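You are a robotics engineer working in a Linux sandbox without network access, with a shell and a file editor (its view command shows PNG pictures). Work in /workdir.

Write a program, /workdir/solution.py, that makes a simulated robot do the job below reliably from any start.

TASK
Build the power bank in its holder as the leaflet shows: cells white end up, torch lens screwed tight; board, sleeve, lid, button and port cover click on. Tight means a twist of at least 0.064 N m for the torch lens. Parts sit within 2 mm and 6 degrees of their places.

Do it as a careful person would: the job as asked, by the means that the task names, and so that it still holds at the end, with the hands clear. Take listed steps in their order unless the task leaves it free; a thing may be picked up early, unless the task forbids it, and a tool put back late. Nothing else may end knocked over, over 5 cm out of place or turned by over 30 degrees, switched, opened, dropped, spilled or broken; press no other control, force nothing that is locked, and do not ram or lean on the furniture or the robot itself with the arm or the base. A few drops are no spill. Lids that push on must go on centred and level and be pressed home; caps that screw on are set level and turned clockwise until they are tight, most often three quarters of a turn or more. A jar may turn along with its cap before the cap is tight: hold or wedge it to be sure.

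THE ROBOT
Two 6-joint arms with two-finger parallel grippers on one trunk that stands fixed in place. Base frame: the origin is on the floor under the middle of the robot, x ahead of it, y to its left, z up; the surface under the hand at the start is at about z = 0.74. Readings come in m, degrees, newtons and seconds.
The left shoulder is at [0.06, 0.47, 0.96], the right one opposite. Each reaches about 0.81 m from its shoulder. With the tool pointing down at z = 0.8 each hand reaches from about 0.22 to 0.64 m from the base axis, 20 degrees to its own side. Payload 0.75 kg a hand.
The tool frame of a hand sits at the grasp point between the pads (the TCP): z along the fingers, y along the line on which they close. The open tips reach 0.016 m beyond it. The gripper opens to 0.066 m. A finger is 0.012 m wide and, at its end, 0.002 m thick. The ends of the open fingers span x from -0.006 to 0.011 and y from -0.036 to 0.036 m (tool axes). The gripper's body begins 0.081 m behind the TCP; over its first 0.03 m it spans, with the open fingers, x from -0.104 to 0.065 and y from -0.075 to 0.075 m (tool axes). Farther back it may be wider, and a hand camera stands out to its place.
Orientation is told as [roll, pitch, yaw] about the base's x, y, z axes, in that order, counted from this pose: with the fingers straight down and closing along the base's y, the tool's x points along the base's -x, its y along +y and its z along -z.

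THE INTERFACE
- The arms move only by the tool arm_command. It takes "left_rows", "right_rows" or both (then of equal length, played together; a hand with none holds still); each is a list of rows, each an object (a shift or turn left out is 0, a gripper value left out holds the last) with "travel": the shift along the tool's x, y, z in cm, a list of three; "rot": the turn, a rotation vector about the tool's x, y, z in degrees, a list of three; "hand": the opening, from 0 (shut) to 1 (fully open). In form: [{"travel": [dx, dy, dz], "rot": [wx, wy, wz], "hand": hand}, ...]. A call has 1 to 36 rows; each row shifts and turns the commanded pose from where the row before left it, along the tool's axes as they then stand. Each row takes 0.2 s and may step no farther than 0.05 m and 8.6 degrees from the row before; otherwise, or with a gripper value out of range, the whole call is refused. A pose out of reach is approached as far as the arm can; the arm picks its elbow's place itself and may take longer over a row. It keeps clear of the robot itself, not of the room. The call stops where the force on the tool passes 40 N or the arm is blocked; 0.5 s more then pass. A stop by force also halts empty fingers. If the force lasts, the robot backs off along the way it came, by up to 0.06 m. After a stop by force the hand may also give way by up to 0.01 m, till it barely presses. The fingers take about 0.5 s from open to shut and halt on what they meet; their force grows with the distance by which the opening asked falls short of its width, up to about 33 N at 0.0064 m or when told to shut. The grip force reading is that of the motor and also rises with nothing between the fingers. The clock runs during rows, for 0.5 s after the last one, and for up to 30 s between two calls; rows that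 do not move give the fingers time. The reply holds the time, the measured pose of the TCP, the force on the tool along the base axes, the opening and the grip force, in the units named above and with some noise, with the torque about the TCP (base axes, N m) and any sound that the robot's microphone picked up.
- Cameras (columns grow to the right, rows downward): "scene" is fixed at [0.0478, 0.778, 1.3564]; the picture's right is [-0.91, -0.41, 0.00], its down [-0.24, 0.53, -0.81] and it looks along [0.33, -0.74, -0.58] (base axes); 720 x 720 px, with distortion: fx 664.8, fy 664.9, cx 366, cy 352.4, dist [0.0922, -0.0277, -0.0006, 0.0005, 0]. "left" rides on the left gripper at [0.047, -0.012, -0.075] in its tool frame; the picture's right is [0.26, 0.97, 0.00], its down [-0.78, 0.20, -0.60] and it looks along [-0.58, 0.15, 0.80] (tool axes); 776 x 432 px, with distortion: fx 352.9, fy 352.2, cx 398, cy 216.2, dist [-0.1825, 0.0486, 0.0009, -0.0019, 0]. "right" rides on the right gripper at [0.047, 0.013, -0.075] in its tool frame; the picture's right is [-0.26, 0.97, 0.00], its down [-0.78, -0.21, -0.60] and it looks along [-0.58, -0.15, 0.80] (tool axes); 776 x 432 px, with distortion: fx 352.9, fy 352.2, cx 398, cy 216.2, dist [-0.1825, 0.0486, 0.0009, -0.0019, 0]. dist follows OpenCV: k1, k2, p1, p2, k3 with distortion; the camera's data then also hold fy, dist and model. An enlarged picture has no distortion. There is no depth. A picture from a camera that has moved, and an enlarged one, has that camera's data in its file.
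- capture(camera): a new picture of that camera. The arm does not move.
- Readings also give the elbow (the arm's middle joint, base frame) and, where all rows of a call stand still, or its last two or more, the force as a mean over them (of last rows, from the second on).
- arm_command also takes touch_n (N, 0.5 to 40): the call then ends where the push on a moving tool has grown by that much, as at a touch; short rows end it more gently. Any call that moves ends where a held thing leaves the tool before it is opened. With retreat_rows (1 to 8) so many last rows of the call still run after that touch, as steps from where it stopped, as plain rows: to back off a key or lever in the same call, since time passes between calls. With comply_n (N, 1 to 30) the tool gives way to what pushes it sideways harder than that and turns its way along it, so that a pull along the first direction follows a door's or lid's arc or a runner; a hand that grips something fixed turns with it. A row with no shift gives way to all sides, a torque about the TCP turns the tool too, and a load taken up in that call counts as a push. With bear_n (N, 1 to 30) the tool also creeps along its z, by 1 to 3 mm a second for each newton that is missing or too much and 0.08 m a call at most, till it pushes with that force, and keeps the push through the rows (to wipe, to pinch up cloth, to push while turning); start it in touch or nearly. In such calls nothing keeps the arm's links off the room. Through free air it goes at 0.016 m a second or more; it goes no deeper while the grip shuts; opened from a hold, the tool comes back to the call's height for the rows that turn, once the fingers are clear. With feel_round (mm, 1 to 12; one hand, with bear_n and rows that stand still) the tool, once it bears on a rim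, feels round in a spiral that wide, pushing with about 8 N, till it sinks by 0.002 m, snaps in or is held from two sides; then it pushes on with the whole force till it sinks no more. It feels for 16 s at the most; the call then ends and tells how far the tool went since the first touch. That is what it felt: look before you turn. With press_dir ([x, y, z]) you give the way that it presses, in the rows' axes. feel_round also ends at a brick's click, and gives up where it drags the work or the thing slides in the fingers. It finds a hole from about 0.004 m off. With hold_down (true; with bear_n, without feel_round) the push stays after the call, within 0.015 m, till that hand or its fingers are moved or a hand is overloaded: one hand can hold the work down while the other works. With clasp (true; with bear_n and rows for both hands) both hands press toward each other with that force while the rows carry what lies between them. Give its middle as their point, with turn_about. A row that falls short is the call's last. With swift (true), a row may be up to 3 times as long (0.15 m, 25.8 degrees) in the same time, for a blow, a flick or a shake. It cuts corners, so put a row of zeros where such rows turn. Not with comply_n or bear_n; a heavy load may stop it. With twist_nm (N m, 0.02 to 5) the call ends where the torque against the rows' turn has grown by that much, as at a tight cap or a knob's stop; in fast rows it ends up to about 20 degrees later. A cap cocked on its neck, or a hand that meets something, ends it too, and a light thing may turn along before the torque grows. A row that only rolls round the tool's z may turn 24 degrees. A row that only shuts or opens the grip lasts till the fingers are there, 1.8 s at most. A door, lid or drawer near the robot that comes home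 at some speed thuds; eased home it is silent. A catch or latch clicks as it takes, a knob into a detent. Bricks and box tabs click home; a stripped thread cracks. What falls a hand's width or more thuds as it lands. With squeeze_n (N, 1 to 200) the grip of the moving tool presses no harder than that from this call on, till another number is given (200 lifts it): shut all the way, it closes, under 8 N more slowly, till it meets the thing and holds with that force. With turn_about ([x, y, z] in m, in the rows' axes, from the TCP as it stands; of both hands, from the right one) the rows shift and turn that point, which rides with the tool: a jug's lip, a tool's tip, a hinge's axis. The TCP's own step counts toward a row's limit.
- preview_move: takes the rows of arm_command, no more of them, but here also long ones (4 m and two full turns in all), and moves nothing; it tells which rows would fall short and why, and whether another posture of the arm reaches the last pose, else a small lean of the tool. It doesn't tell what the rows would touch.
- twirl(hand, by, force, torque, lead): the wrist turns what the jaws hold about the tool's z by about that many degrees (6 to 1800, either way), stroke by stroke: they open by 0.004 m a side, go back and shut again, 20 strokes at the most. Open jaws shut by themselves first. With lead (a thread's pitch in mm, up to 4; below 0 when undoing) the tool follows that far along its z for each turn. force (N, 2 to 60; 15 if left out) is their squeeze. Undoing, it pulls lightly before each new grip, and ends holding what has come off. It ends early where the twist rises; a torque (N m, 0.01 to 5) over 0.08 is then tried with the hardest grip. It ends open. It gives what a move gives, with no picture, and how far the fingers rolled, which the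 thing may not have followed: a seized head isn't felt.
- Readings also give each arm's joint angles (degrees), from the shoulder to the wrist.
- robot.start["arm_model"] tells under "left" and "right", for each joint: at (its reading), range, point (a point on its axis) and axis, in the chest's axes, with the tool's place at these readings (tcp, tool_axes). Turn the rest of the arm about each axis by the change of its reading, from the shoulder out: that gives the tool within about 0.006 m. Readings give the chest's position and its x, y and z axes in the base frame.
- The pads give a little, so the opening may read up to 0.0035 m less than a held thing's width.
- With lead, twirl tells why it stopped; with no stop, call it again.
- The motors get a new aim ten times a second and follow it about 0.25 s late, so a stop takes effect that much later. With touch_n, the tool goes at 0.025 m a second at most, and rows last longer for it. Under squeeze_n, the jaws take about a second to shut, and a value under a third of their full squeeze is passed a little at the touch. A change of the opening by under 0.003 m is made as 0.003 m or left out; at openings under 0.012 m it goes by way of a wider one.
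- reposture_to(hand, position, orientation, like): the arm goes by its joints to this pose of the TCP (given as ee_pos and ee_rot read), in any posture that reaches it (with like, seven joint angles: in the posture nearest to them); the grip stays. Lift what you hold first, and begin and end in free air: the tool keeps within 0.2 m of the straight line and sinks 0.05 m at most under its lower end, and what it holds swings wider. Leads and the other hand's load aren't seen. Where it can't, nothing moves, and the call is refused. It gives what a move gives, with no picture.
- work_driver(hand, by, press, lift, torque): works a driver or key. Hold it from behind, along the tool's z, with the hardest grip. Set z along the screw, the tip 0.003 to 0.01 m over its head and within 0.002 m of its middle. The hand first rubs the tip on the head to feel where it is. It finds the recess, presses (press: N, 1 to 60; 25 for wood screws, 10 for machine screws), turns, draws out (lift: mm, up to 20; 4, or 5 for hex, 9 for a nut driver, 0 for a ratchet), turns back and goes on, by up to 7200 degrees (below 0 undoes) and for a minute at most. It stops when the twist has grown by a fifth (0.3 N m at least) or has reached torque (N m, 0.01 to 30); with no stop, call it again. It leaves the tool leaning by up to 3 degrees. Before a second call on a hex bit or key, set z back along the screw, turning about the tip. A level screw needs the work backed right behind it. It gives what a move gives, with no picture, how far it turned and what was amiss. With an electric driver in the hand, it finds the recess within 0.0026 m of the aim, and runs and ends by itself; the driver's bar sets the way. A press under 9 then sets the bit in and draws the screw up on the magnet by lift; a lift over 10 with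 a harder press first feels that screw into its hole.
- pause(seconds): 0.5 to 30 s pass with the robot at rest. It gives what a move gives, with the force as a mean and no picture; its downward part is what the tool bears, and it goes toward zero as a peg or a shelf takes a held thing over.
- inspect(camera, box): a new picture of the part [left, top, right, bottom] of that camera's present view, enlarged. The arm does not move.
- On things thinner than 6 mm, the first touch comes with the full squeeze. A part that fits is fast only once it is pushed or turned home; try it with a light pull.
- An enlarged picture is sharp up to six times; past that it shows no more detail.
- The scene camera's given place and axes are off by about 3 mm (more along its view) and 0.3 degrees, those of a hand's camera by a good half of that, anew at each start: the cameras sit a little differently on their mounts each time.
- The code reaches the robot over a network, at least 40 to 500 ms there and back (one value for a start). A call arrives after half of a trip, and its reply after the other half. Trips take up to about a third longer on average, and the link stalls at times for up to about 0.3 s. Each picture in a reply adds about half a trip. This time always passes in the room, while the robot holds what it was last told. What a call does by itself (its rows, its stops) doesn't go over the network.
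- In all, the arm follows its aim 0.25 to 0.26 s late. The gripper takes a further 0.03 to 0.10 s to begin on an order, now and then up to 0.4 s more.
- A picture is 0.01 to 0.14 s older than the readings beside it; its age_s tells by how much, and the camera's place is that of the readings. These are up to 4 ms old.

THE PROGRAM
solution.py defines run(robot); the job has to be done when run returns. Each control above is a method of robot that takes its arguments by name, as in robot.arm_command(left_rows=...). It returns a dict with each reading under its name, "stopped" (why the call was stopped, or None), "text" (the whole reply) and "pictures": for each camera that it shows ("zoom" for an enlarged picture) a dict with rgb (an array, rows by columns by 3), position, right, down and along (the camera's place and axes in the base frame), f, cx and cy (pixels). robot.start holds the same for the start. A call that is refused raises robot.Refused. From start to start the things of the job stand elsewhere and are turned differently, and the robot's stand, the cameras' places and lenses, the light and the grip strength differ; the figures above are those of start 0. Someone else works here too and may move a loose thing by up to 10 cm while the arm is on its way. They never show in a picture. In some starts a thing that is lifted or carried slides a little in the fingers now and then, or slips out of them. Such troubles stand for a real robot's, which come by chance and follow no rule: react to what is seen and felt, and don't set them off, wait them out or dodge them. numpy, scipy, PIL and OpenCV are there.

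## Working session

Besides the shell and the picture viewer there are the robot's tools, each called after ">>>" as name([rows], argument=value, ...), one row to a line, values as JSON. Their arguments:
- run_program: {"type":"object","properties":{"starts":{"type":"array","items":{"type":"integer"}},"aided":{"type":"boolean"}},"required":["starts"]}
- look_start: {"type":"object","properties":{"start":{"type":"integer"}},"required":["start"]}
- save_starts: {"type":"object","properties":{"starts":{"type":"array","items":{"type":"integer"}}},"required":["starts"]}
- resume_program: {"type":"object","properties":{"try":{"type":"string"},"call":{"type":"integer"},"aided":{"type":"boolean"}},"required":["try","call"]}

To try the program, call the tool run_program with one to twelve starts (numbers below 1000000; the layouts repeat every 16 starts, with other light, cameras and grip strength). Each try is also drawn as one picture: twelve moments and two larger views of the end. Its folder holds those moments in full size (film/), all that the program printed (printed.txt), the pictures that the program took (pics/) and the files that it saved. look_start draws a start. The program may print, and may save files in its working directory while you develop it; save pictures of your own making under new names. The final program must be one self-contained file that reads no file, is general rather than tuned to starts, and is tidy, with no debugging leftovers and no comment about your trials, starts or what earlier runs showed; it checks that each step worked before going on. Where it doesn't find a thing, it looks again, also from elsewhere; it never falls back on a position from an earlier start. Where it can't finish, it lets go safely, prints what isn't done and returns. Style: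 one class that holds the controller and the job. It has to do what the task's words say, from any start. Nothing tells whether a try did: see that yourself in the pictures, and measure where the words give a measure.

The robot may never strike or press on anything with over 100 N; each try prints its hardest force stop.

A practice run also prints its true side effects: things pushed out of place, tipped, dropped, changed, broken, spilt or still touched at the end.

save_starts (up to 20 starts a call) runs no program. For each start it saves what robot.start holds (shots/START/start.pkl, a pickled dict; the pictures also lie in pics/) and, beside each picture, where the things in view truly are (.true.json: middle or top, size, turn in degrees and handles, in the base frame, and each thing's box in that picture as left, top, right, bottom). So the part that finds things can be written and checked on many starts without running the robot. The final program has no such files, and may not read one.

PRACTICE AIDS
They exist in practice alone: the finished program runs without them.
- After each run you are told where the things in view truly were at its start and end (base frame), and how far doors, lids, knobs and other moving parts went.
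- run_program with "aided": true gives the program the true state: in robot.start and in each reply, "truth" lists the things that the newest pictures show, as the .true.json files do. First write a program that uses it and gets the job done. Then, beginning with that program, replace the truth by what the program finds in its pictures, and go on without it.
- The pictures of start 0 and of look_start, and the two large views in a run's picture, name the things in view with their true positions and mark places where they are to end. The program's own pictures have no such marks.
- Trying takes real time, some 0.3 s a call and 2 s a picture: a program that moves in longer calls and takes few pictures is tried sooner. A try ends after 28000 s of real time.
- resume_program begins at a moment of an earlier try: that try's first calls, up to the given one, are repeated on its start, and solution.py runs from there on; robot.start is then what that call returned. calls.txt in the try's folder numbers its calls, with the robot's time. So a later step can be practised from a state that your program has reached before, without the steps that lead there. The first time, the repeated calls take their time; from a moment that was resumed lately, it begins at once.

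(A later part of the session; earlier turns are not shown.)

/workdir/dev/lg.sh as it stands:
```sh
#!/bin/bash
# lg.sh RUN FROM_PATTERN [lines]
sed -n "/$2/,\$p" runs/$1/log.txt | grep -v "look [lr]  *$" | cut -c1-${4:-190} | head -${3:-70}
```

>>> run_program(starts=[124,125,126,127,128,129,130,131,132,133,134,135])

```text
start 124: the program ran to its end; ended at 1302 s after 755 calls; force stops 0; side effects: none; picture: runs/036_start124/film.png
truly, at the start (base frame, m): blue contact plate middle [0.35, -0.075, 0.752], turned -90.0 degrees; deep cell frame middle [0.363, 0.085, 0.752], turned 92.0 degrees; round cell middle [0.507, 0.377, 0.776], turned -90.0 degrees; round cell middle [0.507, 0.341, 0.776], turned -90.0 degrees; round cell middle [0.507, 0.305, 0.776], turned -90.0 degrees; round cell middle [0.558, 0.243, 0.772], turned 38.0 degrees; round cell middle [0.554, 0.074, 0.772], turned 131.0 degrees; round cell middle [0.377, 0.257, 0.772], turned -137.0 degrees; round cell middle [0.469, 0.341, 0.776], turned -90.0 degrees; round cell middle [0.469, 0.305, 0.776], turned -90.0 degrees; round cell middle [0.469, 0.269, 0.776], turned -90.0 degrees; round cell middle [0.369, 0.193, 0.772], turned 174.0 degrees; shallow cell frame middle [0.35, -0.225, 0.746], turned 85.0 degrees; red contact plate middle [0.438, -0.075, 0.756], turned -90.0 degrees; charger board middle [0.526, -0.075, 0.754], turned -90.0 degrees; power bank sleeve middle [0.636, -0.215, 0.781], turned 119.0 degrees
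truly, at the end (base frame, m): power bank sleeve middle [0.478, 0.1, 0.793], turned -90.0 degrees; power bank lid middle [0.478, 0.1, 0.839], turned -90.0 degrees; power button middle [0.478, 0.112, 0.844], turned -148.0 degrees; port cover middle [0.478, 0.065, 0.844], turned -90.0 degrees; torch lens middle [0.478, 0.138, 0.85], turned -105.0 degrees; mended phone middle [0.378, -0.435, 0.748], turned -86.0 degrees; return box left front ear middle [0.379, -0.525, 0.741], turned to -0.0 degrees (shut 90.0, open 0.0); cell rack middle [0.475, 0.308, 0.749], turned -90.0 degrees; travel charger middle [0.508, -0.435, 0.751], turned -98.0 degrees; return box left side middle [0.466, -0.525, 0.741], turned to 0.0 degrees (shut 90.0, open 0.0); display rest middle [0.438, 0.56, 0.745], turned -90.0 degrees; cracked display middle [0.493, 0.598, 0.753], turned -90.0 degrees; return box inner wall middle [0.328, -0.66, 0.741], turned to -0.0 degrees (shut 90.0, open 0.0); return box wall top middle [0.354, -0.66, 0.741], turned to -0.0 degrees (shut 90.0, open 0.0); return box front wall middle [0.381, -0.66, 0.741], turned to -0.0 degrees (shut 90.0, open 0.0); return box left back ear middle [0.551, -0.525, 0.741], turned to 0.0 degrees (shut 90.0, open 0.0)
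truly, parts that move: return box left front ear turns from 90 (shut) to 0 (open) degrees: -0 at the start, -0 to -0 on the way, -0 at the end; return box left side turns from 90 (shut) to 0 (open) degrees: 0 at the start, 0 to 0 on the way, 0 at the end; return box inner wall turns from 90 (shut) to 0 (open) degrees: -0 at the start, -0 to -0 on the way, -0 at the end; return box wall top turns from 90 (shut) to 0 (open) degrees: -0 at the start, -0 to -0 on the way, -0 at the end; return box front wall turns from 90 (shut) to 0 (open) degrees: -0 at the start, -0 to -0 on the way, -0 at the end; return box left back ear turns from 90 (shut) to 0 (open) degrees: 0 at the start, 0 to 0 on the way, 0 at the end
The power bank is built.

start 125: the program ran to its end; ended at 1544 s after 821 calls; force stops 0; side effects: none; picture: runs/036_start125/film.png
truly, at the start (base frame, m): blue contact plate middle [0.278, -0.002, 0.752], turned -92.0 degrees; deep cell frame middle [0.297, 0.143, 0.752], turned 23.0 degrees; round cell middle [0.48, 0.477, 0.772], turned 162.0 degrees; round cell middle [0.457, 0.391, 0.776], turned -90.0 degrees; round cell middle [0.457, 0.355, 0.776], turned -90.0 degrees; round cell middle [0.457, 0.319, 0.776], turned -90.0 degrees; round cell middle [0.345, 0.284, 0.772], turned 148.0 degrees; round cell middle [0.263, 0.381, 0.772], turned 139.0 degrees; round cell middle [0.271, 0.321, 0.772], turned -167.0 degrees; round cell middle [0.296, 0.257, 0.772], turned 140.0 degrees; round cell middle [0.419, 0.319, 0.776], turned -90.0 degrees; round cell middle [0.419, 0.283, 0.776], turned -90.0 degrees; shallow cell frame middle [0.31, -0.151, 0.746], turned 158.0 degrees; red contact plate middle [0.366, -0.005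, 0.756], turned -92.0 degrees; charger board middle [0.431, 0.007, 0.752], turned -98.0 degrees; power bank sleeve middle [0.478, -0.246, 0.781], turned -138.0 degrees
truly, at the end (base frame, m): power bank sleeve middle [0.428, 0.15, 0.793], turned -90.0 degrees; power bank lid middle [0.428, 0.15, 0.839], turned -90.0 degrees; power button middle [0.428, 0.162, 0.844], turned 51.0 degrees; port cover middle [0.428, 0.115, 0.844], turned -89.0 degrees; torch lens middle [0.428, 0.188, 0.85], turned -162.0 degrees; mended phone middle [0.328, -0.385, 0.748], turned -86.0 degrees; return box left front ear middle [0.329, -0.475, 0.741], turned to -0.0 degrees (shut 90.0, open 0.0); cell rack middle [0.427, 0.358, 0.749], turned -93.0 degrees; travel charger middle [0.458, -0.385, 0.751], turned -98.0 degrees; return box left side middle [0.416, -0.475, 0.741], turned to 0.0 degrees (shut 90.0, open 0.0); return box left back ear middle [0.501, -0.475, 0.741], turned to 0.0 degrees (shut 90.0, open 0.0); display rest middle [0.388, 0.61, 0.745], turned -90.0 degrees; return box front wall middle [0.331, -0.61, 0.741], turned to -0.0 degrees (shut 90.0, open 0.0); return box wall top middle [0.304, -0.61, 0.741], turned to -0.0 degrees (shut 90.0, open 0.0); return box inner wall middle [0.278, -0.61, 0.741], turned to -0.0 degrees (shut 90.0, open 0.0); return box middle [0.416, -0.61, 0.741], turned -90.0 degrees
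truly, parts that move: return box left front ear turns from 90 (shut) to 0 (open) degrees: -0 at the start, -0 to -0 on the way, -0 at the end; return box left side turns from 90 (shut) to 0 (open) degrees: 0 at the start, 0 to 0 on the way, 0 at the end; return box left back ear turns from 90 (shut) to 0 (open) degrees: 0 at the start, 0 to 0 on the way, 0 at the end; return box front wall turns from 90 (shut) to 0 (open) degrees: -0 at the start, -0 to -0 on the way, -0 at the end; return box wall top turns from 90 (shut) to 0 (open) degrees: -0 at the start, -0 to -0 on the way, -0 at the end; return box inner wall turns from 90 (shut) to 0 (open) degrees: -0 at the start, -0 to -0 on the way, -0 at the end
Trying again: the cell left the fingers.
Trying again: the cell left the fingers.
Trying again: the lens isn't where it should be.
The power bank is built.

start 126: the program ran to its end; ended at 1516 s after 789 calls; force stops 0; side effects: none; picture: runs/036_start126/film.png
truly, at the start (base frame, m): blue contact plate middle [0.28, -0.102, 0.752], turned -91.0 degrees; deep cell frame middle [0.285, 0.243, 0.752], turned -163.0 degrees; round cell middle [0.457, 0.327, 0.776], turned -90.0 degrees; round cell middle [0.457, 0.291, 0.776], turned -90.0 degrees; round cell middle [0.457, 0.255, 0.776], turned -90.0 degrees; round cell middle [0.512, 0.205, 0.772], turned 58.0 degrees; round cell middle [0.498, 0.003, 0.772], turned -147.0 degrees; round cell middle [0.328, 0.357, 0.772], turned 7.0 degrees; round cell middle [0.373, 0.242, 0.772], turned -110.0 degrees; round cell middle [0.419, 0.255, 0.776], turned -90.0 degrees; round cell middle [0.419, 0.219, 0.776], turned -90.0 degrees; round cell middle [0.291, 0.104, 0.772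], turned 172.0 degrees; shallow cell frame middle [0.301, -0.257, 0.746], turned 158.0 degrees; red contact plate middle [0.368, -0.104, 0.756], turned -91.0 degrees; charger board middle [0.456, -0.106, 0.754], turned -91.0 degrees; power bank sleeve middle [0.571, -0.291, 0.781], turned -78.0 degrees
truly, at the end (base frame, m): power bank sleeve middle [0.428, 0.05, 0.793], turned -90.0 degrees; power bank lid middle [0.428, 0.05, 0.839], turned -90.0 degrees; power button middle [0.428, 0.062, 0.844], turned 169.0 degrees; port cover middle [0.428, 0.015, 0.844], turned -90.0 degrees; torch lens middle [0.428, 0.088, 0.85], turned -160.0 degrees; mended phone middle [0.328, -0.485, 0.748], turned -86.0 degrees; display rest middle [0.388, 0.51, 0.745], turned -90.0 degrees; travel charger middle [0.458, -0.485, 0.751], turned -98.0 degrees; return box left front ear middle [0.329, -0.575, 0.741], turned to -0.0 degrees (shut 90.0, open 0.0); cracked display middle [0.443, 0.548, 0.753], turned -90.0 degrees; cell rack middle [0.43, 0.258, 0.749], turned -91.0 degrees; return box left side middle [0.416, -0.575, 0.741], turned to 0.0 degrees (shut 90.0, open 0.0); return box left back ear middle [0.501, -0.575, 0.741], turned to 0.0 degrees (shut 90.0, open 0.0); keypad middle [0.393, 0.67, 0.771], turned -90.0 degrees; front cover middle [0.418, 0.67, 0.768], turned -90.0 degrees; new display middle [0.439, 0.67, 0.768], turned -90.0 degrees
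truly, parts that move: return box left front ear turns from 90 (shut) to 0 (open) degrees: -0 at the start, -0 to -0 on the way, -0 at the end; return box left side turns from 90 (shut) to 0 (open) degrees: 0 at the start, 0 to 0 on the way, 0 at the end; return box left back ear turns from 90 (shut) to 0 (open) degrees: 0 at the start, 0 to 0 on the way, 0 at the end
Trying again: the cell left the fingers.
Trying again: the sleeve left the fingers.
The power bank is built.

start 127: the program ran to its end; ended at 1709 s after 896 calls; force stops 0; side effects: none; picture: runs/036_start127/film.png
truly, at the start (base frame, m): blue contact plate middle [0.399, -0.13, 0.752], turned -91.0 degrees; deep cell frame middle [0.422, 0.188, 0.752], turned 167.0 degrees; round cell middle [0.461, 0.324, 0.772], turned 37.0 degrees; round cell middle [0.557, 0.291, 0.776], turned -90.0 degrees; round cell middle [0.557, 0.255, 0.776], turned -90.0 degrees; round cell middle [0.557, 0.219, 0.776], turned -90.0 degrees; round cell middle [0.602, 0.141, 0.772], turned 113.0 degrees; round cell middle [0.622, 0.375, 0.772], turned 106.0 degrees; round cell middle [0.519, 0.291, 0.776], turned -90.0 degrees; round cell middle [0.519, 0.255, 0.776], turned -90.0 degrees; round cell middle [0.519, 0.219, 0.776], turned -90.0 degrees; round cell middle [0.41, 0.045, 0.772], turned 83.0 degrees; shallow cell frame middle [0.362, -0.275, 0.746], turned -90.0 degrees; red contact plate middle [0.487, -0.131, 0.756], turned -91.0 degrees; charger board middle [0.683, -0.339, 0.747], turned 77.0 degrees; power bank sleeve middle [0.568, -0.309, 0.781], turned -81.0 degrees
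truly, at the end (base frame, m): power bank sleeve middle [0.528, 0.05, 0.793], turned -90.0 degrees; power bank lid middle [0.528, 0.05, 0.839], turned -90.0 degrees; power button middle [0.528, 0.062, 0.844], turned 139.0 degrees; port cover middle [0.528, 0.015, 0.844], turned -90.0 degrees; torch lens middle [0.528, 0.088, 0.85], turned 108.0 degrees; mended phone middle [0.428, -0.485, 0.748], turned -86.0 degrees; display rest middle [0.488, 0.51, 0.745], turned -90.0 degrees; return box left front ear middle [0.429, -0.575, 0.741], turned to -0.0 degrees (shut 90.0, open 0.0); travel charger middle [0.558, -0.485, 0.751], turned -98.0 degrees; cell rack middle [0.532, 0.257, 0.749], turned -91.0 degrees; return box left side middle [0.516, -0.575, 0.741], turned to 0.0 degrees (shut 90.0, open 0.0); return box inner wall middle [0.378, -0.71, 0.741], turned to -0.0 degrees (shut 90.0, open 0.0); return box wall top middle [0.404, -0.71, 0.741], turned to -0.0 degrees (shut 90.0, open 0.0); return box front wall middle [0.431, -0.71, 0.741], turned to -0.0 degrees (shut 90.0, open 0.0); plate rest middle [0.487, -0.131, 0.745], turned -90.0 degrees; return box left back ear middle [0.601, -0.575, 0.741], turned to 0.0 degrees (shut 90.0, open 0.0)
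truly, parts that move: return box left front ear turns from 90 (shut) to 0 (open) degrees: -0 at the start, -0 to -0 on the way, -0 at the end; return box left side turns from 90 (shut) to 0 (open) degrees: 0 at the start, 0 to 0 on the way, 0 at the end; return box inner wall turns from 90 (shut) to 0 (open) degrees: -0 at the start, -0 to -0 on the way, -0 at the end; return box wall top turns from 90 (shut) to 0 (open) degrees: -0 at the start, -0 to -0 on the way, -0 at the end; return box front wall turns from 90 (shut) to 0 (open) degrees: -0 at the start, -0 to -0 on the way, -0 at the end; return box left back ear turns from 90 (shut) to 0 (open) degrees: 0 at the start, 0 to 0 on the way, 0 at the end
Trying again: the fingers missed the cover.
Trying again: the cover isn't where it should be.
The power bank is built.

start 128: the program ran to its end; ended at 1254 s after 765 calls; force stops 0; side effects: none; picture: runs/036_start128/film.png
truly, at the start (base frame, m): blue contact plate middle [0.34, -0.058, 0.752], turned -89.0 degrees; deep cell frame middle [0.35, 0.19, 0.752], turned -177.0 degrees; round cell middle [0.535, 0.416, 0.776], turned -88.0 degrees; round cell middle [0.536, 0.38, 0.776], turned -88.0 degrees; round cell middle [0.537, 0.344, 0.776], turned -88.0 degrees; round cell middle [0.538, 0.308, 0.776], turned -88.0 degrees; round cell middle [0.55, 0.151, 0.772], turned 78.0 degrees; round cell middle [0.347, 0.423, 0.772], turned -90.0 degrees; round cell middle [0.356, 0.298, 0.772], turned 173.0 degrees; round cell middle [0.499, 0.343, 0.776], turned -88.0 degrees; round cell middle [0.5, 0.307, 0.776], turned -88.0 degrees; round cell middle [0.378, 0.129, 0.772], turned 15.0 degrees; shallow cell frame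 middle [0.323, -0.335, 0.746], turned -71.0 degrees; red contact plate middle [0.428, -0.056, 0.756], turned -89.0 degrees; charger board middle [0.516, -0.054, 0.754], turned -89.0 degrees; power bank sleeve middle [0.536, -0.285, 0.781], turned 13.0 degrees
truly, at the end (base frame, m): power bank sleeve middle [0.478, 0.1, 0.793], turned 90.0 degrees; power bank lid middle [0.478, 0.1, 0.839], turned -90.0 degrees; power button middle [0.478, 0.112, 0.844], turned -122.0 degrees; port cover middle [0.478, 0.065, 0.844], turned 91.0 degrees; torch lens middle [0.478, 0.138, 0.85], turned -179.0 degrees; mended phone middle [0.378, -0.435, 0.748], turned -86.0 degrees; return box left front ear middle [0.379, -0.525, 0.741], turned to -0.0 degrees (shut 90.0, open 0.0); travel charger middle [0.508, -0.435, 0.751], turned -98.0 degrees; return box left side middle [0.466, -0.525, 0.741], turned to 0.0 degrees (shut 90.0, open 0.0); display rest middle [0.438, 0.56, 0.745], turned -90.0 degrees; cell rack middle [0.511, 0.345, 0.749], turned -89.0 degrees; cracked display middle [0.493, 0.598, 0.753], turned -90.0 degrees; return box inner wall middle [0.328, -0.66, 0.741], turned to -0.0 degrees (shut 90.0, open 0.0); return box wall top middle [0.354, -0.66, 0.741], turned to -0.0 degrees (shut 90.0, open 0.0); return box left back ear middle [0.551, -0.525, 0.741], turned to 0.0 degrees (shut 90.0, open 0.0); return box front wall middle [0.381, -0.66, 0.741], turned to -0.0 degrees (shut 90.0, open 0.0)
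truly, parts that move: return box left front ear turns from 90 (shut) to 0 (open) degrees: -0 at the start, -0 to -0 on the way, -0 at the end; return box left side turns from 90 (shut) to 0 (open) degrees: 0 at the start, 0 to 0 on the way, 0 at the end; return box inner wall turns from 90 (shut) to 0 (open) degrees: -0 at the start, -0 to -0 on the way, -0 at the end; return box wall top turns from 90 (shut) to 0 (open) degrees: -0 at the start, -0 to -0 on the way, -0 at the end; return box left back ear turns from 90 (shut) to 0 (open) degrees: 0 at the start, 0 to 0 on the way, 0 at the end; return box front wall turns from 90 (shut) to 0 (open) degrees: -0 at the start, -0 to -0 on the way, -0 at the end
Trying again: the cell left the fingers.
The power bank is built.

start 129: the program ran to its end; ended at 1319 s after 766 calls; force stops 0; side effects: pb sleeve on the floor; picture: runs/036_start129/film.png
truly, at the start (base frame, m): blue contact plate middle [0.401, -0.06, 0.752], turned -94.0 degrees; deep cell frame middle [0.407, 0.142, 0.752], turned -98.0 degrees; round cell middle [0.557, 0.377, 0.776], turned -90.0 degrees; round cell middle [0.557, 0.341, 0.776], turned -90.0 degrees; round cell middle [0.557, 0.305, 0.776], turned -90.0 degrees; round cell middle [0.557, 0.269, 0.776], turned -90.0 degrees; round cell middle [0.588, 0.192, 0.772], turned 165.0 degrees; round cell middle [0.419, 0.412, 0.772], turned 161.0 degrees; round cell middle [0.458, 0.241, 0.772], turned -157.0 degrees; round cell middle [0.519, 0.305, 0.776], turned -90.0 degrees; round cell middle [0.519, 0.269, 0.776], turned -90.0 degrees; round cell middle [0.519, 0.233, 0.776], turned -90.0 degrees; shallow cell frame middle [0.442, -0.353, 0.746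], turned 15.0 degrees; red contact plate middle [0.489, -0.066, 0.756], turned -94.0 degrees; charger board middle [0.709, -0.255, 0.747], turned 106.0 degrees; power bank sleeve middle [0.576, -0.25, 0.781], turned -75.0 degrees
truly, at the end (base frame, m): deep cell frame middle [0.528, 0.1, 0.762], turned 90.0 degrees; round cell middle [0.518, 0.121, 0.783], turned -123.0 degrees; round cell middle [0.517, 0.1, 0.783], turned -80.0 degrees; round cell middle [0.517, 0.079, 0.783], turned -146.0 degrees; round cell middle [0.518, 0.142, 0.783], turned 123.0 degrees; round cell middle [0.518, 0.058, 0.783], turned -124.0 degrees; shallow cell frame middle [0.528, 0.1, 0.813], turned 90.0 degrees; red contact plate middle [0.528, 0.1, 0.821], turned 90.0 degrees; charger board middle [0.528, 0.1, 0.829], turned -91.0 degrees; power bank sleeve middle [0.25, 0.447, 0.026], turned -46.0 degrees; power bank lid middle [0.49, -0.225, 0.751], turned -90.0 degrees; power button middle [0.618, 0.432, 0.745], turned 153.0 degrees; port cover middle [0.383, 0.263, 0.744], turned -15.0 degrees; torch lens middle [0.354, 0.348, 0.746], turned -101.0 degrees; mended phone middle [0.428, -0.435, 0.748], turned -86.0 degrees; return box left front ear middle [0.429, -0.525, 0.741], turned to -0.0 degrees (shut 90.0, open 0.0)
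truly, parts that move: return box left front ear turns from 90 (shut) to 0 (open) degrees: -0 at the start, -0 to -0 on the way, -0 at the end
Trying again: the cell left the fingers.
Trying again: the fingers don't get round the shallow.
Trying again: the sleeve left the fingers.
Giving up: the sleeve is nowhere to be seen. Not fitted: sleeve, lid, lens, cover, button.

start 130: the program ran to its end; ended at 1184 s after 733 calls; force stops 0; side effects: none; picture: runs/036_start130/film.png
truly, at the start (base frame, m): blue contact plate middle [0.3, -0.075, 0.752], turned -90.0 degrees; deep cell frame middle [0.345, 0.075, 0.752], turned -75.0 degrees; round cell middle [0.441, 0.39, 0.776], turned -87.0 degrees; round cell middle [0.443, 0.354, 0.776], turned -87.0 degrees; round cell middle [0.445, 0.318, 0.776], turned -87.0 degrees; round cell middle [0.447, 0.282, 0.776], turned -87.0 degrees; round cell middle [0.499, 0.211, 0.772], turned 57.0 degrees; round cell middle [0.278, 0.304, 0.772], turned 49.0 degrees; round cell middle [0.405, 0.352, 0.776], turned -87.0 degrees; round cell middle [0.407, 0.316, 0.776], turned -87.0 degrees; round cell middle [0.409, 0.28, 0.776], turned -87.0 degrees; round cell middle [0.359, 0.185, 0.772], turned -136.0 degrees; shallow cell frame middle [0.337, -0.236, 0.746], turned 96.0 degrees; red contact plate middle [0.388, -0.075, 0.756], turned -90.0 degrees; charger board middle [0.486, -0.133, 0.752], turned -62.0 degrees; power bank sleeve middle [0.552, -0.269, 0.781], turned -87.0 degrees
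truly, at the end (base frame, m): power bank sleeve middle [0.428, 0.1, 0.793], turned -90.0 degrees; power bank lid middle [0.428, 0.1, 0.839], turned -90.0 degrees; power button middle [0.428, 0.112, 0.844], turned 98.0 degrees; port cover middle [0.428, 0.065, 0.844], turned 90.0 degrees; torch lens middle [0.428, 0.138, 0.85], turned -104.0 degrees; mended phone middle [0.328, -0.435, 0.748], turned -86.0 degrees; cell rack middle [0.413, 0.321, 0.749], turned -88.0 degrees; return box left front ear middle [0.329, -0.525, 0.741], turned to -0.0 degrees (shut 90.0, open 0.0); travel charger middle [0.458, -0.435, 0.751], turned -98.0 degrees; return box left side middle [0.416, -0.525, 0.741], turned to 0.0 degrees (shut 90.0, open 0.0); display rest middle [0.388, 0.56, 0.745], turned -90.0 degrees; cracked display middle [0.443, 0.598, 0.753], turned -90.0 degrees; return box left back ear middle [0.501, -0.525, 0.741], turned to 0.0 degrees (shut 90.0, open 0.0); return box front wall middle [0.331, -0.66, 0.741], turned to -0.0 degrees (shut 90.0, open 0.0); return box wall top middle [0.304, -0.66, 0.741], turned to -0.0 degrees (shut 90.0, open 0.0); return box inner wall middle [0.278, -0.66, 0.741], turned to -0.0 degrees (shut 90.0, open 0.0)
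truly, parts that move: return box left front ear turns from 90 (shut) to 0 (open) degrees: -0 at the start, -0 to -0 on the way, -0 at the end; return box left side turns from 90 (shut) to 0 (open) degrees: 0 at the start, 0 to 0 on the way, 0 at the end; return box left back ear turns from 90 (shut) to 0 (open) degrees: 0 at the start, 0 to 0 on the way, 0 at the end; return box front wall turns from 90 (shut) to 0 (open) degrees: -0 at the start, -0 to -0 on the way, -0 at the end; return box wall top turns from 90 (shut) to 0 (open) degrees: -0 at the start, -0 to -0 on the way, -0 at the end; return box inner wall turns from 90 (shut) to 0 (open) degrees: -0 at the start, -0 to -0 on the way, -0 at the end
The power bank is built.

start 131: the program ran to its end; ended at 1410 s after 839 calls; force stops 0; side effects: none; picture: runs/036_start131/film.png
truly, at the start (base frame, m): blue contact plate middle [0.335, -0.127, 0.752], turned -83.0 degrees; deep cell frame middle [0.363, 0.258, 0.752], turned -174.0 degrees; round cell middle [0.485, 0.394, 0.772], turned 17.0 degrees; round cell middle [0.507, 0.291, 0.776], turned -90.0 degrees; round cell middle [0.507, 0.255, 0.776], turned -90.0 degrees; round cell middle [0.507, 0.219, 0.776], turned -90.0 degrees; round cell middle [0.543, 0.14, 0.772], turned 117.0 degrees; round cell middle [0.469, 0.327, 0.776], turned -90.0 degrees; round cell middle [0.469, 0.291, 0.776], turned -90.0 degrees; round cell middle [0.469, 0.255, 0.776], turned -90.0 degrees; round cell middle [0.469, 0.219, 0.776], turned -90.0 degrees; round cell middle [0.396, 0.066, 0.772], turned 110.0 degrees; shallow cell frame middle [0.348, -0.319, 0.746], turned 114.0 degrees; red contact plate middle [0.422,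 -0.116, 0.756], turned -83.0 degrees; charger board middle [0.486, -0.129, 0.752], turned 109.0 degrees; power bank sleeve middle [0.628, -0.261, 0.781], turned -90.0 degrees
truly, at the end (base frame, m): power bank sleeve middle [0.478, 0.05, 0.793], turned -90.0 degrees; power bank lid middle [0.478, 0.05, 0.839], turned -90.0 degrees; power button middle [0.478, 0.062, 0.844], turned -41.0 degrees; port cover middle [0.478, 0.015, 0.844], turned -90.0 degrees; torch lens middle [0.478, 0.088, 0.85], turned -101.0 degrees; mended phone middle [0.378, -0.485, 0.748], turned -86.0 degrees; display rest middle [0.438, 0.51, 0.745], turned -90.0 degrees; return box left front ear middle [0.379, -0.575, 0.741], turned to -0.0 degrees (shut 90.0, open 0.0); travel charger middle [0.508, -0.485, 0.751], turned -98.0 degrees; cell rack middle [0.478, 0.26, 0.749], turned -91.0 degrees; cracked display middle [0.493, 0.548, 0.753], turned -90.0 degrees; return box left side middle [0.466, -0.575, 0.741], turned to 0.0 degrees (shut 90.0, open 0.0); return box left back ear middle [0.551, -0.575, 0.741], turned to 0.0 degrees (shut 90.0, open 0.0); return box inner wall middle [0.328, -0.71, 0.741], turned to -0.0 degrees (shut 90.0, open 0.0); return box wall top middle [0.354, -0.71, 0.741], turned to -0.0 degrees (shut 90.0, open 0.0); return box front wall middle [0.381, -0.71, 0.741], turned to -0.0 degrees (shut 90.0, open 0.0)
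truly, parts that move: return box left front ear turns from 90 (shut) to 0 (open) degrees: -0 at the start, -0 to -0 on the way, -0 at the end; return box left side turns from 90 (shut) to 0 (open) degrees: 0 at the start, 0 to 0 on the way, 0 at the end; return box left back ear turns from 90 (shut) to 0 (open) degrees: 0 at the start, 0 to 0 on the way, 0 at the end; return box inner wall turns from 90 (shut) to 0 (open) degrees: -0 at the start, -0 to -0 on the way, -0 at the end; return box wall top turns from 90 (shut) to 0 (open) degrees: -0 at the start, -0 to -0 on the way, -0 at the end; return box front wall turns from 90 (shut) to 0 (open) degrees: -0 at the start, -0 to -0 on the way, -0 at the end
Trying again: the board doesn't go on.
The power bank is built.

start 132: the program ran to its end; ended at 1329 s after 738 calls; force stops 0; side effects: none; picture: runs/036_start132/film.png
truly, at the start (base frame, m): blue contact plate middle [0.377, -0.16, 0.752], turned -89.0 degrees; deep cell frame middle [0.424, -0.013, 0.752], turned 133.0 degrees; round cell middle [0.579, 0.263, 0.776], turned -91.0 degrees; round cell middle [0.579, 0.227, 0.776], turned -91.0 degrees; round cell middle [0.578, 0.191, 0.776], turned -91.0 degrees; round cell middle [0.578, 0.155, 0.776], turned -91.0 degrees; round cell middle [0.599, 0.055, 0.772], turned -38.0 degrees; round cell middle [0.393, 0.201, 0.772], turned -138.0 degrees; round cell middle [0.363, 0.247, 0.772], turned -24.0 degrees; round cell middle [0.54, 0.191, 0.776], turned -91.0 degrees; round cell middle [0.54, 0.155, 0.776], turned -91.0 degrees; round cell middle [0.469, 0.124, 0.772], turned 18.0 degrees; shallow cell frame middle [0.408, -0.366, 0.746], turned 68.0 degrees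; red contact plate middle [0.465, -0.159, 0.756], turned -89.0 degrees; charger board middle [0.711, -0.322, 0.747], turned 72.0 degrees; power bank sleeve middle [0.574, -0.345, 0.781], turned -95.0 degrees
truly, at the end (base frame, m): power bank sleeve middle [0.528, 0.0, 0.793], turned -90.0 degrees; power bank lid middle [0.528, 0.0, 0.839], turned -90.0 degrees; power button middle [0.528, 0.012, 0.844], turned 34.0 degrees; port cover middle [0.528, -0.035, 0.844], turned 90.0 degrees; torch lens middle [0.528, 0.038, 0.85], turned 65.0 degrees; mended phone middle [0.428, -0.535, 0.748], turned -86.0 degrees; display rest middle [0.488, 0.46, 0.745], turned -90.0 degrees; cracked display middle [0.543, 0.498, 0.753], turned -90.0 degrees; return box left front ear middle [0.429, -0.625, 0.741], turned to -0.0 degrees (shut 90.0, open 0.0); keypad middle [0.493, 0.62, 0.771], turned -90.0 degrees; front cover middle [0.518, 0.62, 0.768], turned -90.0 degrees; new display middle [0.539, 0.62, 0.768], turned -90.0 degrees; display bezel middle [0.543, 0.62, 0.769], turned -90.0 degrees; plate rest middle [0.465, -0.159, 0.745], turned -89.0 degrees; return box left side middle [0.516, -0.625, 0.741], turned to 0.0 degrees (shut 90.0, open 0.0); cell rack middle [0.55, 0.195, 0.749], turned -91.0 degrees
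truly, parts that move: return box left front ear turns from 90 (shut) to 0 (open) degrees: -0 at the start, -0 to -0 on the way, -0 at the end; return box left side turns from 90 (shut) to 0 (open) degrees: 0 at the start, 0 to 0 on the way, 0 at the end
The power bank is built.

start 133: the program ran to its end; ended at 1575 s after 792 calls; force stops 0; side effects: none; picture: runs/036_start133/film.png
truly, at the start (base frame, m): blue contact plate middle [0.38, -0.025, 0.752], turned -93.0 degrees; deep cell frame middle [0.435, 0.125, 0.752], turned -90.0 degrees; round cell middle [0.56, 0.421, 0.776], turned -88.0 degrees; round cell middle [0.561, 0.385, 0.776], turned -88.0 degrees; round cell middle [0.562, 0.349, 0.776], turned -88.0 degrees; round cell middle [0.611, 0.321, 0.772], turned -161.0 degrees; round cell middle [0.601, 0.208, 0.772], turned -85.0 degrees; round cell middle [0.464, 0.314, 0.772], turned -121.0 degrees; round cell middle [0.36, 0.28, 0.772], turned -112.0 degrees; round cell middle [0.524, 0.348, 0.776], turned -88.0 degrees; round cell middle [0.525, 0.312, 0.776], turned -88.0 degrees; round cell middle [0.442, 0.229, 0.772], turned 80.0 degrees; shallow cell frame middle [0.408, -0.186, 0.746], turned -120.0 degrees; red contact plate middle [0.468, -0.03, 0.756], turned -93.0 degrees; charger board middle [0.59, 0.11, 0.747], turned 84.0 degrees; power bank sleeve middle [0.679, -0.2, 0.781], turned -161.0 degrees
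truly, at the end (base frame, m): power bank sleeve middle [0.528, 0.15, 0.793], turned 90.0 degrees; power bank lid middle [0.528, 0.15, 0.839], turned -90.0 degrees; power button middle [0.528, 0.162, 0.844], turned 143.0 degrees; port cover middle [0.528, 0.115, 0.844], turned 90.0 degrees; torch lens middle [0.528, 0.188, 0.85], turned -120.0 degrees; mended phone middle [0.428, -0.385, 0.748], turned -86.0 degrees; return box left front ear middle [0.429, -0.475, 0.741], turned to -0.0 degrees (shut 90.0, open 0.0); return box inner wall middle [0.378, -0.61, 0.741], turned to -0.0 degrees (shut 90.0, open 0.0); return box left side middle [0.516, -0.475, 0.741], turned to 0.0 degrees (shut 90.0, open 0.0); cell rack middle [0.535, 0.349, 0.749], turned -88.0 degrees; return box wall top middle [0.404, -0.61, 0.741], turned to -0.0 degrees (shut 90.0, open 0.0); return box front wall middle [0.431, -0.61, 0.741], turned to -0.0 degrees (shut 90.0, open 0.0); travel charger middle [0.558, -0.385, 0.751], turned -98.0 degrees; display rest middle [0.488, 0.61, 0.745], turned -90.0 degrees; return box middle [0.516, -0.61, 0.741], turned -90.0 degrees; return box left back ear middle [0.601, -0.475, 0.741], turned to 0.0 degrees (shut 90.0, open 0.0)
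truly, parts that move: return box left front ear turns from 90 (shut) to 0 (open) degrees: -0 at the start, -0 to -0 on the way, -0 at the end; return box inner wall turns from 90 (shut) to 0 (open) degrees: -0 at the start, -0 to -0 on the way, -0 at the end; return box left side turns from 90 (shut) to 0 (open) degrees: 0 at the start, 0 to 0 on the way, 0 at the end; return box wall top turns from 90 (shut) to 0 (open) degrees: -0 at the start, -0 to -0 on the way, -0 at the end; return box front wall turns from 90 (shut) to 0 (open) degrees: -0 at the start, -0 to -0 on the way, -0 at the end; return box left back ear turns from 90 (shut) to 0 (open) degrees: 0 at the start, 0 to 0 on the way, 0 at the end
The power bank is built.

start 134: the program ran to its end; ended at 1168 s after 720 calls; force stops 0; side effects: none; picture: runs/036_start134/film.png
truly, at the start (base frame, m): blue contact plate middle [0.358, -0.076, 0.752], turned -86.0 degrees; deep cell frame middle [0.37, 0.14, 0.752], turned 28.0 degrees; round cell middle [0.5, 0.37, 0.776], turned -93.0 degrees; round cell middle [0.498, 0.334, 0.776], turned -93.0 degrees; round cell middle [0.496, 0.298, 0.776], turned -93.0 degrees; round cell middle [0.558, 0.23, 0.772], turned -78.0 degrees; round cell middle [0.546, 0.173, 0.772], turned 139.0 degrees; round cell middle [0.485, 0.427, 0.772], turned -19.0 degrees; round cell middle [0.321, 0.256, 0.772], turned 12.0 degrees; round cell middle [0.458, 0.301, 0.776], turned -93.0 degrees; round cell middle [0.456, 0.265, 0.776], turned -93.0 degrees; round cell middle [0.345, 0.061, 0.772], turned -179.0 degrees; shallow cell frame middle [0.372, -0.229, 0.746], turned 18.0 degrees; red contact plate middle [0.445, -0.07,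 0.756], turned -86.0 degrees; charger board middle [0.533, -0.064, 0.754], turned -86.0 degrees; power bank sleeve middle [0.622, -0.255, 0.781], turned 105.0 degrees
truly, at the end (base frame, m): power bank sleeve middle [0.478, 0.1, 0.793], turned 90.0 degrees; power bank lid middle [0.478, 0.1, 0.839], turned -90.0 degrees; power button middle [0.478, 0.112, 0.844], turned 120.0 degrees; port cover middle [0.478, 0.065, 0.844], turned 90.0 degrees; torch lens middle [0.478, 0.138, 0.85], turned -103.0 degrees; mended phone middle [0.378, -0.435, 0.748], turned -86.0 degrees; return box left front ear middle [0.379, -0.525, 0.741], turned to -0.0 degrees (shut 90.0, open 0.0); travel charger middle [0.508, -0.435, 0.751], turned -98.0 degrees; cell rack middle [0.468, 0.301, 0.749], turned -94.0 degrees; return box left side middle [0.466, -0.525, 0.741], turned to 0.0 degrees (shut 90.0, open 0.0); display rest middle [0.438, 0.56, 0.745], turned -90.0 degrees; return box inner wall middle [0.328, -0.66, 0.741], turned to -0.0 degrees (shut 90.0, open 0.0); return box wall top middle [0.354, -0.66, 0.741], turned to -0.0 degrees (shut 90.0, open 0.0); return box front wall middle [0.381, -0.66, 0.741], turned to -0.0 degrees (shut 90.0, open 0.0); return box middle [0.466, -0.66, 0.741], turned -90.0 degrees; return box left lid wing middle [0.634, -0.536, 0.741], turned to 0.0 degrees (shut 90.0, open 0.0)
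truly, parts that move: return box left front ear turns from 90 (shut) to 0 (open) degrees: -0 at the start, -0 to -0 on the way, -0 at the end; return box left side turns from 90 (shut) to 0 (open) degrees: 0 at the start, 0 to 0 on the way, 0 at the end; return box inner wall turns from 90 (shut) to 0 (open) degrees: -0 at the start, -0 to -0 on the way, -0 at the end; return box wall top turns from 90 (shut) to 0 (open) degrees: -0 at the start, -0 to -0 on the way, -0 at the end; return box front wall turns from 90 (shut) to 0 (open) degrees: -0 at the start, -0 to -0 on the way, -0 at the end; return box left lid wing turns from 90 (shut) to 0 (open) degrees: 0 at the start, 0 to 0 on the way, 0 at the end
The power bank is built.

start 135: the program ran to its end; ended at 2083 s after 1137 calls; force stops 0; side effects: none; picture: runs/036_start135/film.png
truly, at the start (base frame, m): blue contact plate middle [0.456, -0.14, 0.752], turned -90.0 degrees; deep cell frame middle [0.469, 0.1, 0.752], turned -29.0 degrees; round cell middle [0.607, 0.327, 0.776], turned -90.0 degrees; round cell middle [0.607, 0.291, 0.776], turned -90.0 degrees; round cell middle [0.607, 0.255, 0.776], turned -90.0 degrees; round cell middle [0.607, 0.219, 0.776], turned -90.0 degrees; round cell middle [0.659, 0.185, 0.772], turned -157.0 degrees; round cell middle [0.493, 0.254, 0.772], turned -18.0 degrees; round cell middle [0.569, 0.291, 0.776], turned -90.0 degrees; round cell middle [0.569, 0.255, 0.776], turned -90.0 degrees; round cell middle [0.569, 0.219, 0.776], turned -90.0 degrees; round cell middle [0.569, 0.183, 0.776], turned -90.0 degrees; shallow cell frame middle [0.452, -0.376, 0.746], turned 133.0 degrees; red contact plate middle [0.544,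 -0.14, 0.756], turned -90.0 degrees; charger board middle [0.632, -0.14, 0.754], turned -90.0 degrees; power bank sleeve middle [0.579, -0.298, 0.781], turned 176.0 degrees
truly, at the end (base frame, m): power bank sleeve middle [0.578, 0.05, 0.793], turned -90.0 degrees; power bank lid middle [0.578, 0.05, 0.839], turned -90.0 degrees; power button middle [0.578, 0.062, 0.846], turned -81.0 degrees; port cover middle [0.578, 0.015, 0.844], turned -90.0 degrees; torch lens middle [0.578, 0.088, 0.85], turned -114.0 degrees; mended phone middle [0.478, -0.485, 0.748], turned -86.0 degrees; return box left front ear middle [0.479, -0.575, 0.741], turned to -0.0 degrees (shut 90.0, open 0.0); display rest middle [0.538, 0.51, 0.745], turned -90.0 degrees; cell rack middle [0.578, 0.258, 0.749], turned -90.0 degrees; travel charger middle [0.608, -0.485, 0.751], turned -98.0 degrees; return box left side middle [0.566, -0.575, 0.741], turned to 0.0 degrees (shut 90.0, open 0.0); return box inner wall middle [0.428, -0.71, 0.741], turned to -0.0 degrees (shut 90.0, open 0.0); return box wall top middle [0.454, -0.71, 0.741], turned to -0.0 degrees (shut 90.0, open 0.0); return box front wall middle [0.481, -0.71, 0.741], turned to -0.0 degrees (shut 90.0, open 0.0); plate rest middle [0.544, -0.14, 0.745], turned -90.0 degrees
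truly, parts that move: return box left front ear turns from 90 (shut) to 0 (open) degrees: -0 at the start, -0 to -0 on the way, -0 at the end; return box left side turns from 90 (shut) to 0 (open) degrees: 0 at the start, 0 to 0 on the way, 0 at the end; return box inner wall turns from 90 (shut) to 0 (open) degrees: -0 at the start, -0 to -0 on the way, -0 at the end; return box wall top turns from 90 (shut) to 0 (open) degrees: -0 at the start, -0 to -0 on the way, -0 at the end; return box front wall turns from 90 (shut) to 0 (open) degrees: -0 at the start, -0 to -0 on the way, -0 at the end
Trying again: the lens isn't where it should be.
The power bank is built.
```

```bash
cd /workdir; dev/lg.sh 036_start135 "PLAN button" 90 170
```

```text
1102 2012s PLAN button [531.1 -16.1 740.6 -0.4 -0.4 -4.7] left direct cost 7.6 lean 40 at [0.0 -0.0 7.2] cpu 0.1
1105 2020s look l lid:146/0.99/2 button:22/1.00/0 cover:70/1.00/21 
1105 2020s PLAN button [531.1 -16.1 740.6 -0.4 -0.4 -4.6] left direct cost 7.6 lean 40 at [0.0 -0.0 7.2] cpu 0.1
1109 2033s look l lid:48/1.00/1 button:42/1.00/0 
1111 2035s look l button:43/0.98/1 
1113 2037s look l button:44/0.86/1 
1114 2039s steer 1 [0.6 0.7 -0.3 -0.0 -0.2 0.1]
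1115 2040s attach button width 11.6 33.0
1117 2042s look l button:26/0.92/1 hand[-0.4 0.1 -0.5 -0.1 -0.2 0.0]
1121 2055s look l lid:79/1.00/1 button:27/0.96/1 hand[-0.4 0.1 -0.5 -0.1 -0.2 0.0]
1123 2057s look l lid:72/1.00/2 button:27/0.93/0 hand[-0.4 0.1 -0.5 -0.1 -0.2 0.0]
    f 1124 [-1.0 0.0 2.3 -0.0 -0.1 15.0] F [-4.1 1.0 5.0]
    f 1125 [-0.5 0.5 2.0 -0.0 0.0 14.9] F [-6.2 2.9 5.0]
   push 26
    p 1126 [-0.2 0.3 -0.3] F [1.0 -0.8 11.4]
    p 1127 [-0.3 0.3 -0.4] F [-2.6 2.1 14.2]
    p 1128 [-0.2 0.5 -0.5] F [-2.8 2.7 20.5]
    p 1129 [-0.4 0.7 -0.6] F [0.3 -0.4 28.7]
    p 1130 [-0.1 -0.1 -0.5] F [2.8 -2.7 4.3]
1131 2067s look l lid:64/1.00/1 button:18/1.00/1 hand[-0.2 -0.0 -1.6 -0.1 -0.7 -0.0]
   ! 1132 ['heard: snap']
    f 1132 [-1.7 0.8 1.7 0.3 1.2 14.6] F [2.5 -1.1 0.3]
1134 2070s look l lid:100/0.97/3 button:29/1.00/1 
1134 2070s REL button [0.0 0.0 1.6 0.5 -0.0 -0.0] snapped
1134 2070s SEC button True [0.0 0.0 1.6 0.5 -0.0 -0.0]
PRINT The power bank is built.
left err [1.0 -0.0 -0.3 -2.7 -1.7 -0.1] [0.8 1.7 0.0 -0.1 0.2 0.0] [-0.2 0.4 -0.1 0.1 0.0 0.0] [0.5 1.8 -1.4 0.1 0.1 -0.1]
right err [-0.3 0.4 -0.0 1.6 -2.4 -3.5] [1.9 -1.2 0.7 0.1 -0.3 -0.0] [-0.2 -0.0 0.0 -0.0 0.0 0.0] [2.2 -0.8 -1.1 -0.0 0.1 0.1]
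1137 2082s END cpu 138
```

```bash
cd /workdir; dev/lg.sh 036_start129 "PLAN sleeve" 60 190; grep -n "" runs/036_start129/calls.txt | sed -n '625,680p' | cut -c1-220
```

```text
519 850s PLAN sleeve [580.0 -246.3 739.8 0.2 -0.2 105.2] right relay [348.2 -340.0 740.0 0.0 0.0 15.0] cost 7.4 lean 8 at [0.0 -0.0 74.0] cpu 3.0
526 877s look r sleeve:374/0.90/10 
528 879s look r sleeve:386/0.85/3 
529 881s steer 1 [-1.1 0.9 -0.4 -0.1 0.2 0.0]
530 882s attach sleeve width 50.5 27.0
532 884s look r sleeve:358/1.00/7 hand[1.6 0.1 0.2 -0.5 -0.1 0.0]
535 892s look r sleeve:359/0.95/0 hand[1.6 0.1 0.2 -0.5 -0.1 0.0]
537 894s look r sleeve:359/0.98/1 hand[1.6 0.1 0.2 -0.5 -0.1 0.0]
539 896s look r sleeve:359/0.98/1 hand[1.6 0.1 0.2 -0.5 -0.1 0.0]
    f 540 [4.0 0.7 0.6 0.1 -0.6 -179.9] F [1.5 0.9 12.3]
    f 541 [1.4 -0.2 0.2 -0.0 -0.4 179.9] F [-2.5 -2.5 14.8]
    f 542 [1.4 0.0 0.2 0.1 -0.4 179.9] F [0.3 -0.6 -0.7]
544 903s look r sleeve:398/0.85/0 
544 903s REL sleeve [0.5 0.1 0.4 -0.1 0.3 -0.2] 
544 903s PLAN board [712.9 -250.8 738.8 -0.4 -0.2 105.8] right relay [348.1 20.0 740.0 0.0 0.0 -135.0] cost 17.1 lean 40 at [35.0 0.0 11.2] cpu 1.7
548 916s look r board:49/1.00/1 
550 918s look r board:49/1.00/2 
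552 919s look r board:89/1.00/2 
556 926s steer 4 [-1.8 1.5 -1.1 -0.0 0.1 0.3] [-0.2 0.4 0.3 0.0 -0.1 0.2]
557 928s attach board width 19.0 27.3
559 929s look r board:67/1.00/14 hand[-0.1 -2.4 0.8 0.1 -0.8 -0.1]
563 942s look r board:78/0.86/6 hand[-0.1 -2.4 0.8 0.1 -0.8 -0.1]
565 945s look r board:79/1.00/4 hand[0.1 -2.9 1.6 3.1 0.2 -0.1]
567 946s look r board:80/0.99/0 hand[0.1 -2.9 1.6 3.1 0.2 -0.1]
    f 568 [-0.7 -0.2 -0.2 0.0 0.4 0.2] F [-0.9 -1.7 7.2]
    f 569 [-0.5 -0.3 -0.2 -0.1 0.3 0.3] F [0.7 0.5 0.1]
571 951s look r board:92/1.00/1 
571 951s REL board [-1.2 -0.8 0.4 -0.4 -0.2 0.2] 
571 951s PLAN board [348.3 21.3 740.4 0.1 0.4 -134.8] left direct cost 1.4 lean 16 at [0.0 0.0 3.9] cpu 0.7
578 976s look l red:260/0.96/2 board:178/0.92/4 
578 976s PLAN board [348.4 21.1 739.5 0.0 0.0 -134.9] left direct cost 1.5 lean 16 at [0.0 0.0 3.9] cpu 0.7
581 981s look l red?:0/0.00/0 board:192/0.99/2 
583 983s look l board:193/0.97/1 
585 985s look l board:170/0.94/2 
597 1007s steer 12 [2.7 -4.1 0.6 -0.3 -0.6 0.2] [1.6 -2.7 0.9 -0.0 -0.2 -0.0]
598 1008s attach board width 36.9 26.7
600 1010s look l board:140/0.96/2 hand[0.1 -0.1 -0.3 1.4 0.2 -0.0]
603 1015s look l red?:0/0.00/0 board:140/0.97/1 hand[0.1 -0.1 -0.3 1.4 0.2 -0.0]
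605 1016s look l red?:0/0.00/0 board:139/0.91/1 hand[0.1 -0.1 -0.3 1.4 0.2 -0.0]
    f 606 [-1.0 0.8 0.5 -0.1 0.1 0.3] F [-3.1 1.2 4.6]
    f 607 [-0.4 -0.7 0.5 -0.1 0.2 -0.0] F [-2.6 2.2 4.3]
    f 608 [0.1 0.4 0.5 -0.1 -0.1 -0.0] F [-3.2 2.5 4.9]
   push 32
    p 609 [0.4 -0.2 -0.5] F [0.8 -0.8 10.9]
    p 610 [0.3 -0.2 -1.0] F [-1.2 0.5 15.6]
   ! 611 ['heard: snap']
    p 611 [0.2 0.2 -2.1] F [-2.0 0.7 20.0]
    p 612 [1.6 0.5 0.8] F [-3.8 2.7 -0.8]
    f 613 [-0.0 2.4 2.0 -0.2 0.3 -0.3] F [-4.7 2.9 1.3]
615 1029s look l red?:0/0.00/0 board:193/0.92/0 
615 1029s REL board [-0.1 0.3 0.1 0.0 -0.8 0.1] snapped
615 1029s SEC board True [-0.1 0.3 0.1 0.0 -0.8 0.1]
615 1029s PLAN sleeve [348.6 -340.0 740.4 -0.2 0.2 14.8] right relay [347.9 40.0 740.0 0.0 0.0 60.0] cost 8.5 lean -8 at [-0.0 -0.0 74.0] cpu 1.0
621 1047s look r holder?:0/0.00/0 sleeve:332/0.90/2 
623 1049s look r holder?:0/0.00/0 sleeve:356/0.87/0 
625 1053s steer 2 [-2.6 0.2 -1.9 -0.0 0.3 0.1] [-0.7 -1.2 -0.1 0.0 0.1 -0.1]
626 1054s attach sleeve width 50.5 26.7
628 1056s look r holder?:0/0.00/0 sleeve:349/0.98/1 hand[0.6 -0.2 -0.1 0.1 0.1 0.0]
631 1064s look r holder:12/1.00/2 sleeve:347/0.97/0 hand[0.6 -0.1 -0.1 0.1 0.1 0.0]
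633 1066s look r holder?:4/1.00/0 sleeve:346/0.99/0 shallow?:32/0.22/0 hand[0.6 -0.1 -0.1 0.1 0.1 0.0]
625:625 1052.9 s arm_command
626:626 1054.3 s arm_command
627:627 1055.7 s arm_command
628:628 1055.8 s capture
629:629 1056.7 s reposture_to
630:630 1063.6 s arm_command
631:631 1063.7 s capture
632:632 1065.9 s arm_command
633:633 1066.0 s capture
634:634 1067.4 s arm_command
635:635 1067.5 s capture
636:636 1069.5 s arm_command
637:637 1071.1 s arm_command
638:638 1072.5 s arm_command
639:639 1072.6 s capture
640:640 1074.3 s reposture_to
641:641 1082.1 s arm_command
642:642 1082.9 s reposture_to
643:643 1091.0 s arm_command
644:644 1094.6 s arm_command
645:645 1094.7 s capture
646:646 1096.1 s reposture_to
647:647 1104.0 s arm_command
648:648 1104.1 s capture
649:649 1105.8 s arm_command
650:650 1105.9 s capture
651:651 1108.0 s arm_command
652:652 1109.4 s arm_command
653:653 1110.8 s arm_command
654:654 1110.9 s capture
655:655 1111.9 s reposture_to
656:656 1113.6 s arm_command
657:657 1114.4 s reposture_to
658:658 1119.5 s arm_command
659:659 1119.6 s capture
660:660 1125.7 s arm_command
661:661 1125.7 s capture
662:662 1130.2 s arm_command
663:663 1130.2 s capture
664:664 1131.2 s reposture_to
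665:665 1135.7 s arm_command
666:666 1135.8 s capture
667:667 1136.8 s reposture_to
668:668 1143.4 s arm_command
669:669 1143.5 s capture
670:670 1149.2 s reposture_to
671:671 1153.8 s arm_command
672:672 1153.9 s capture
673:673 1155.5 s arm_command
674:674 1155.6 s capture
675:675 1157.2 s arm_command
676:676 1157.3 s capture
677:677 1158.9 s arm_command
678:678 1159.0 s capture
679:679 1160.5 s arm_command
680:680 1160.6 s capture
```

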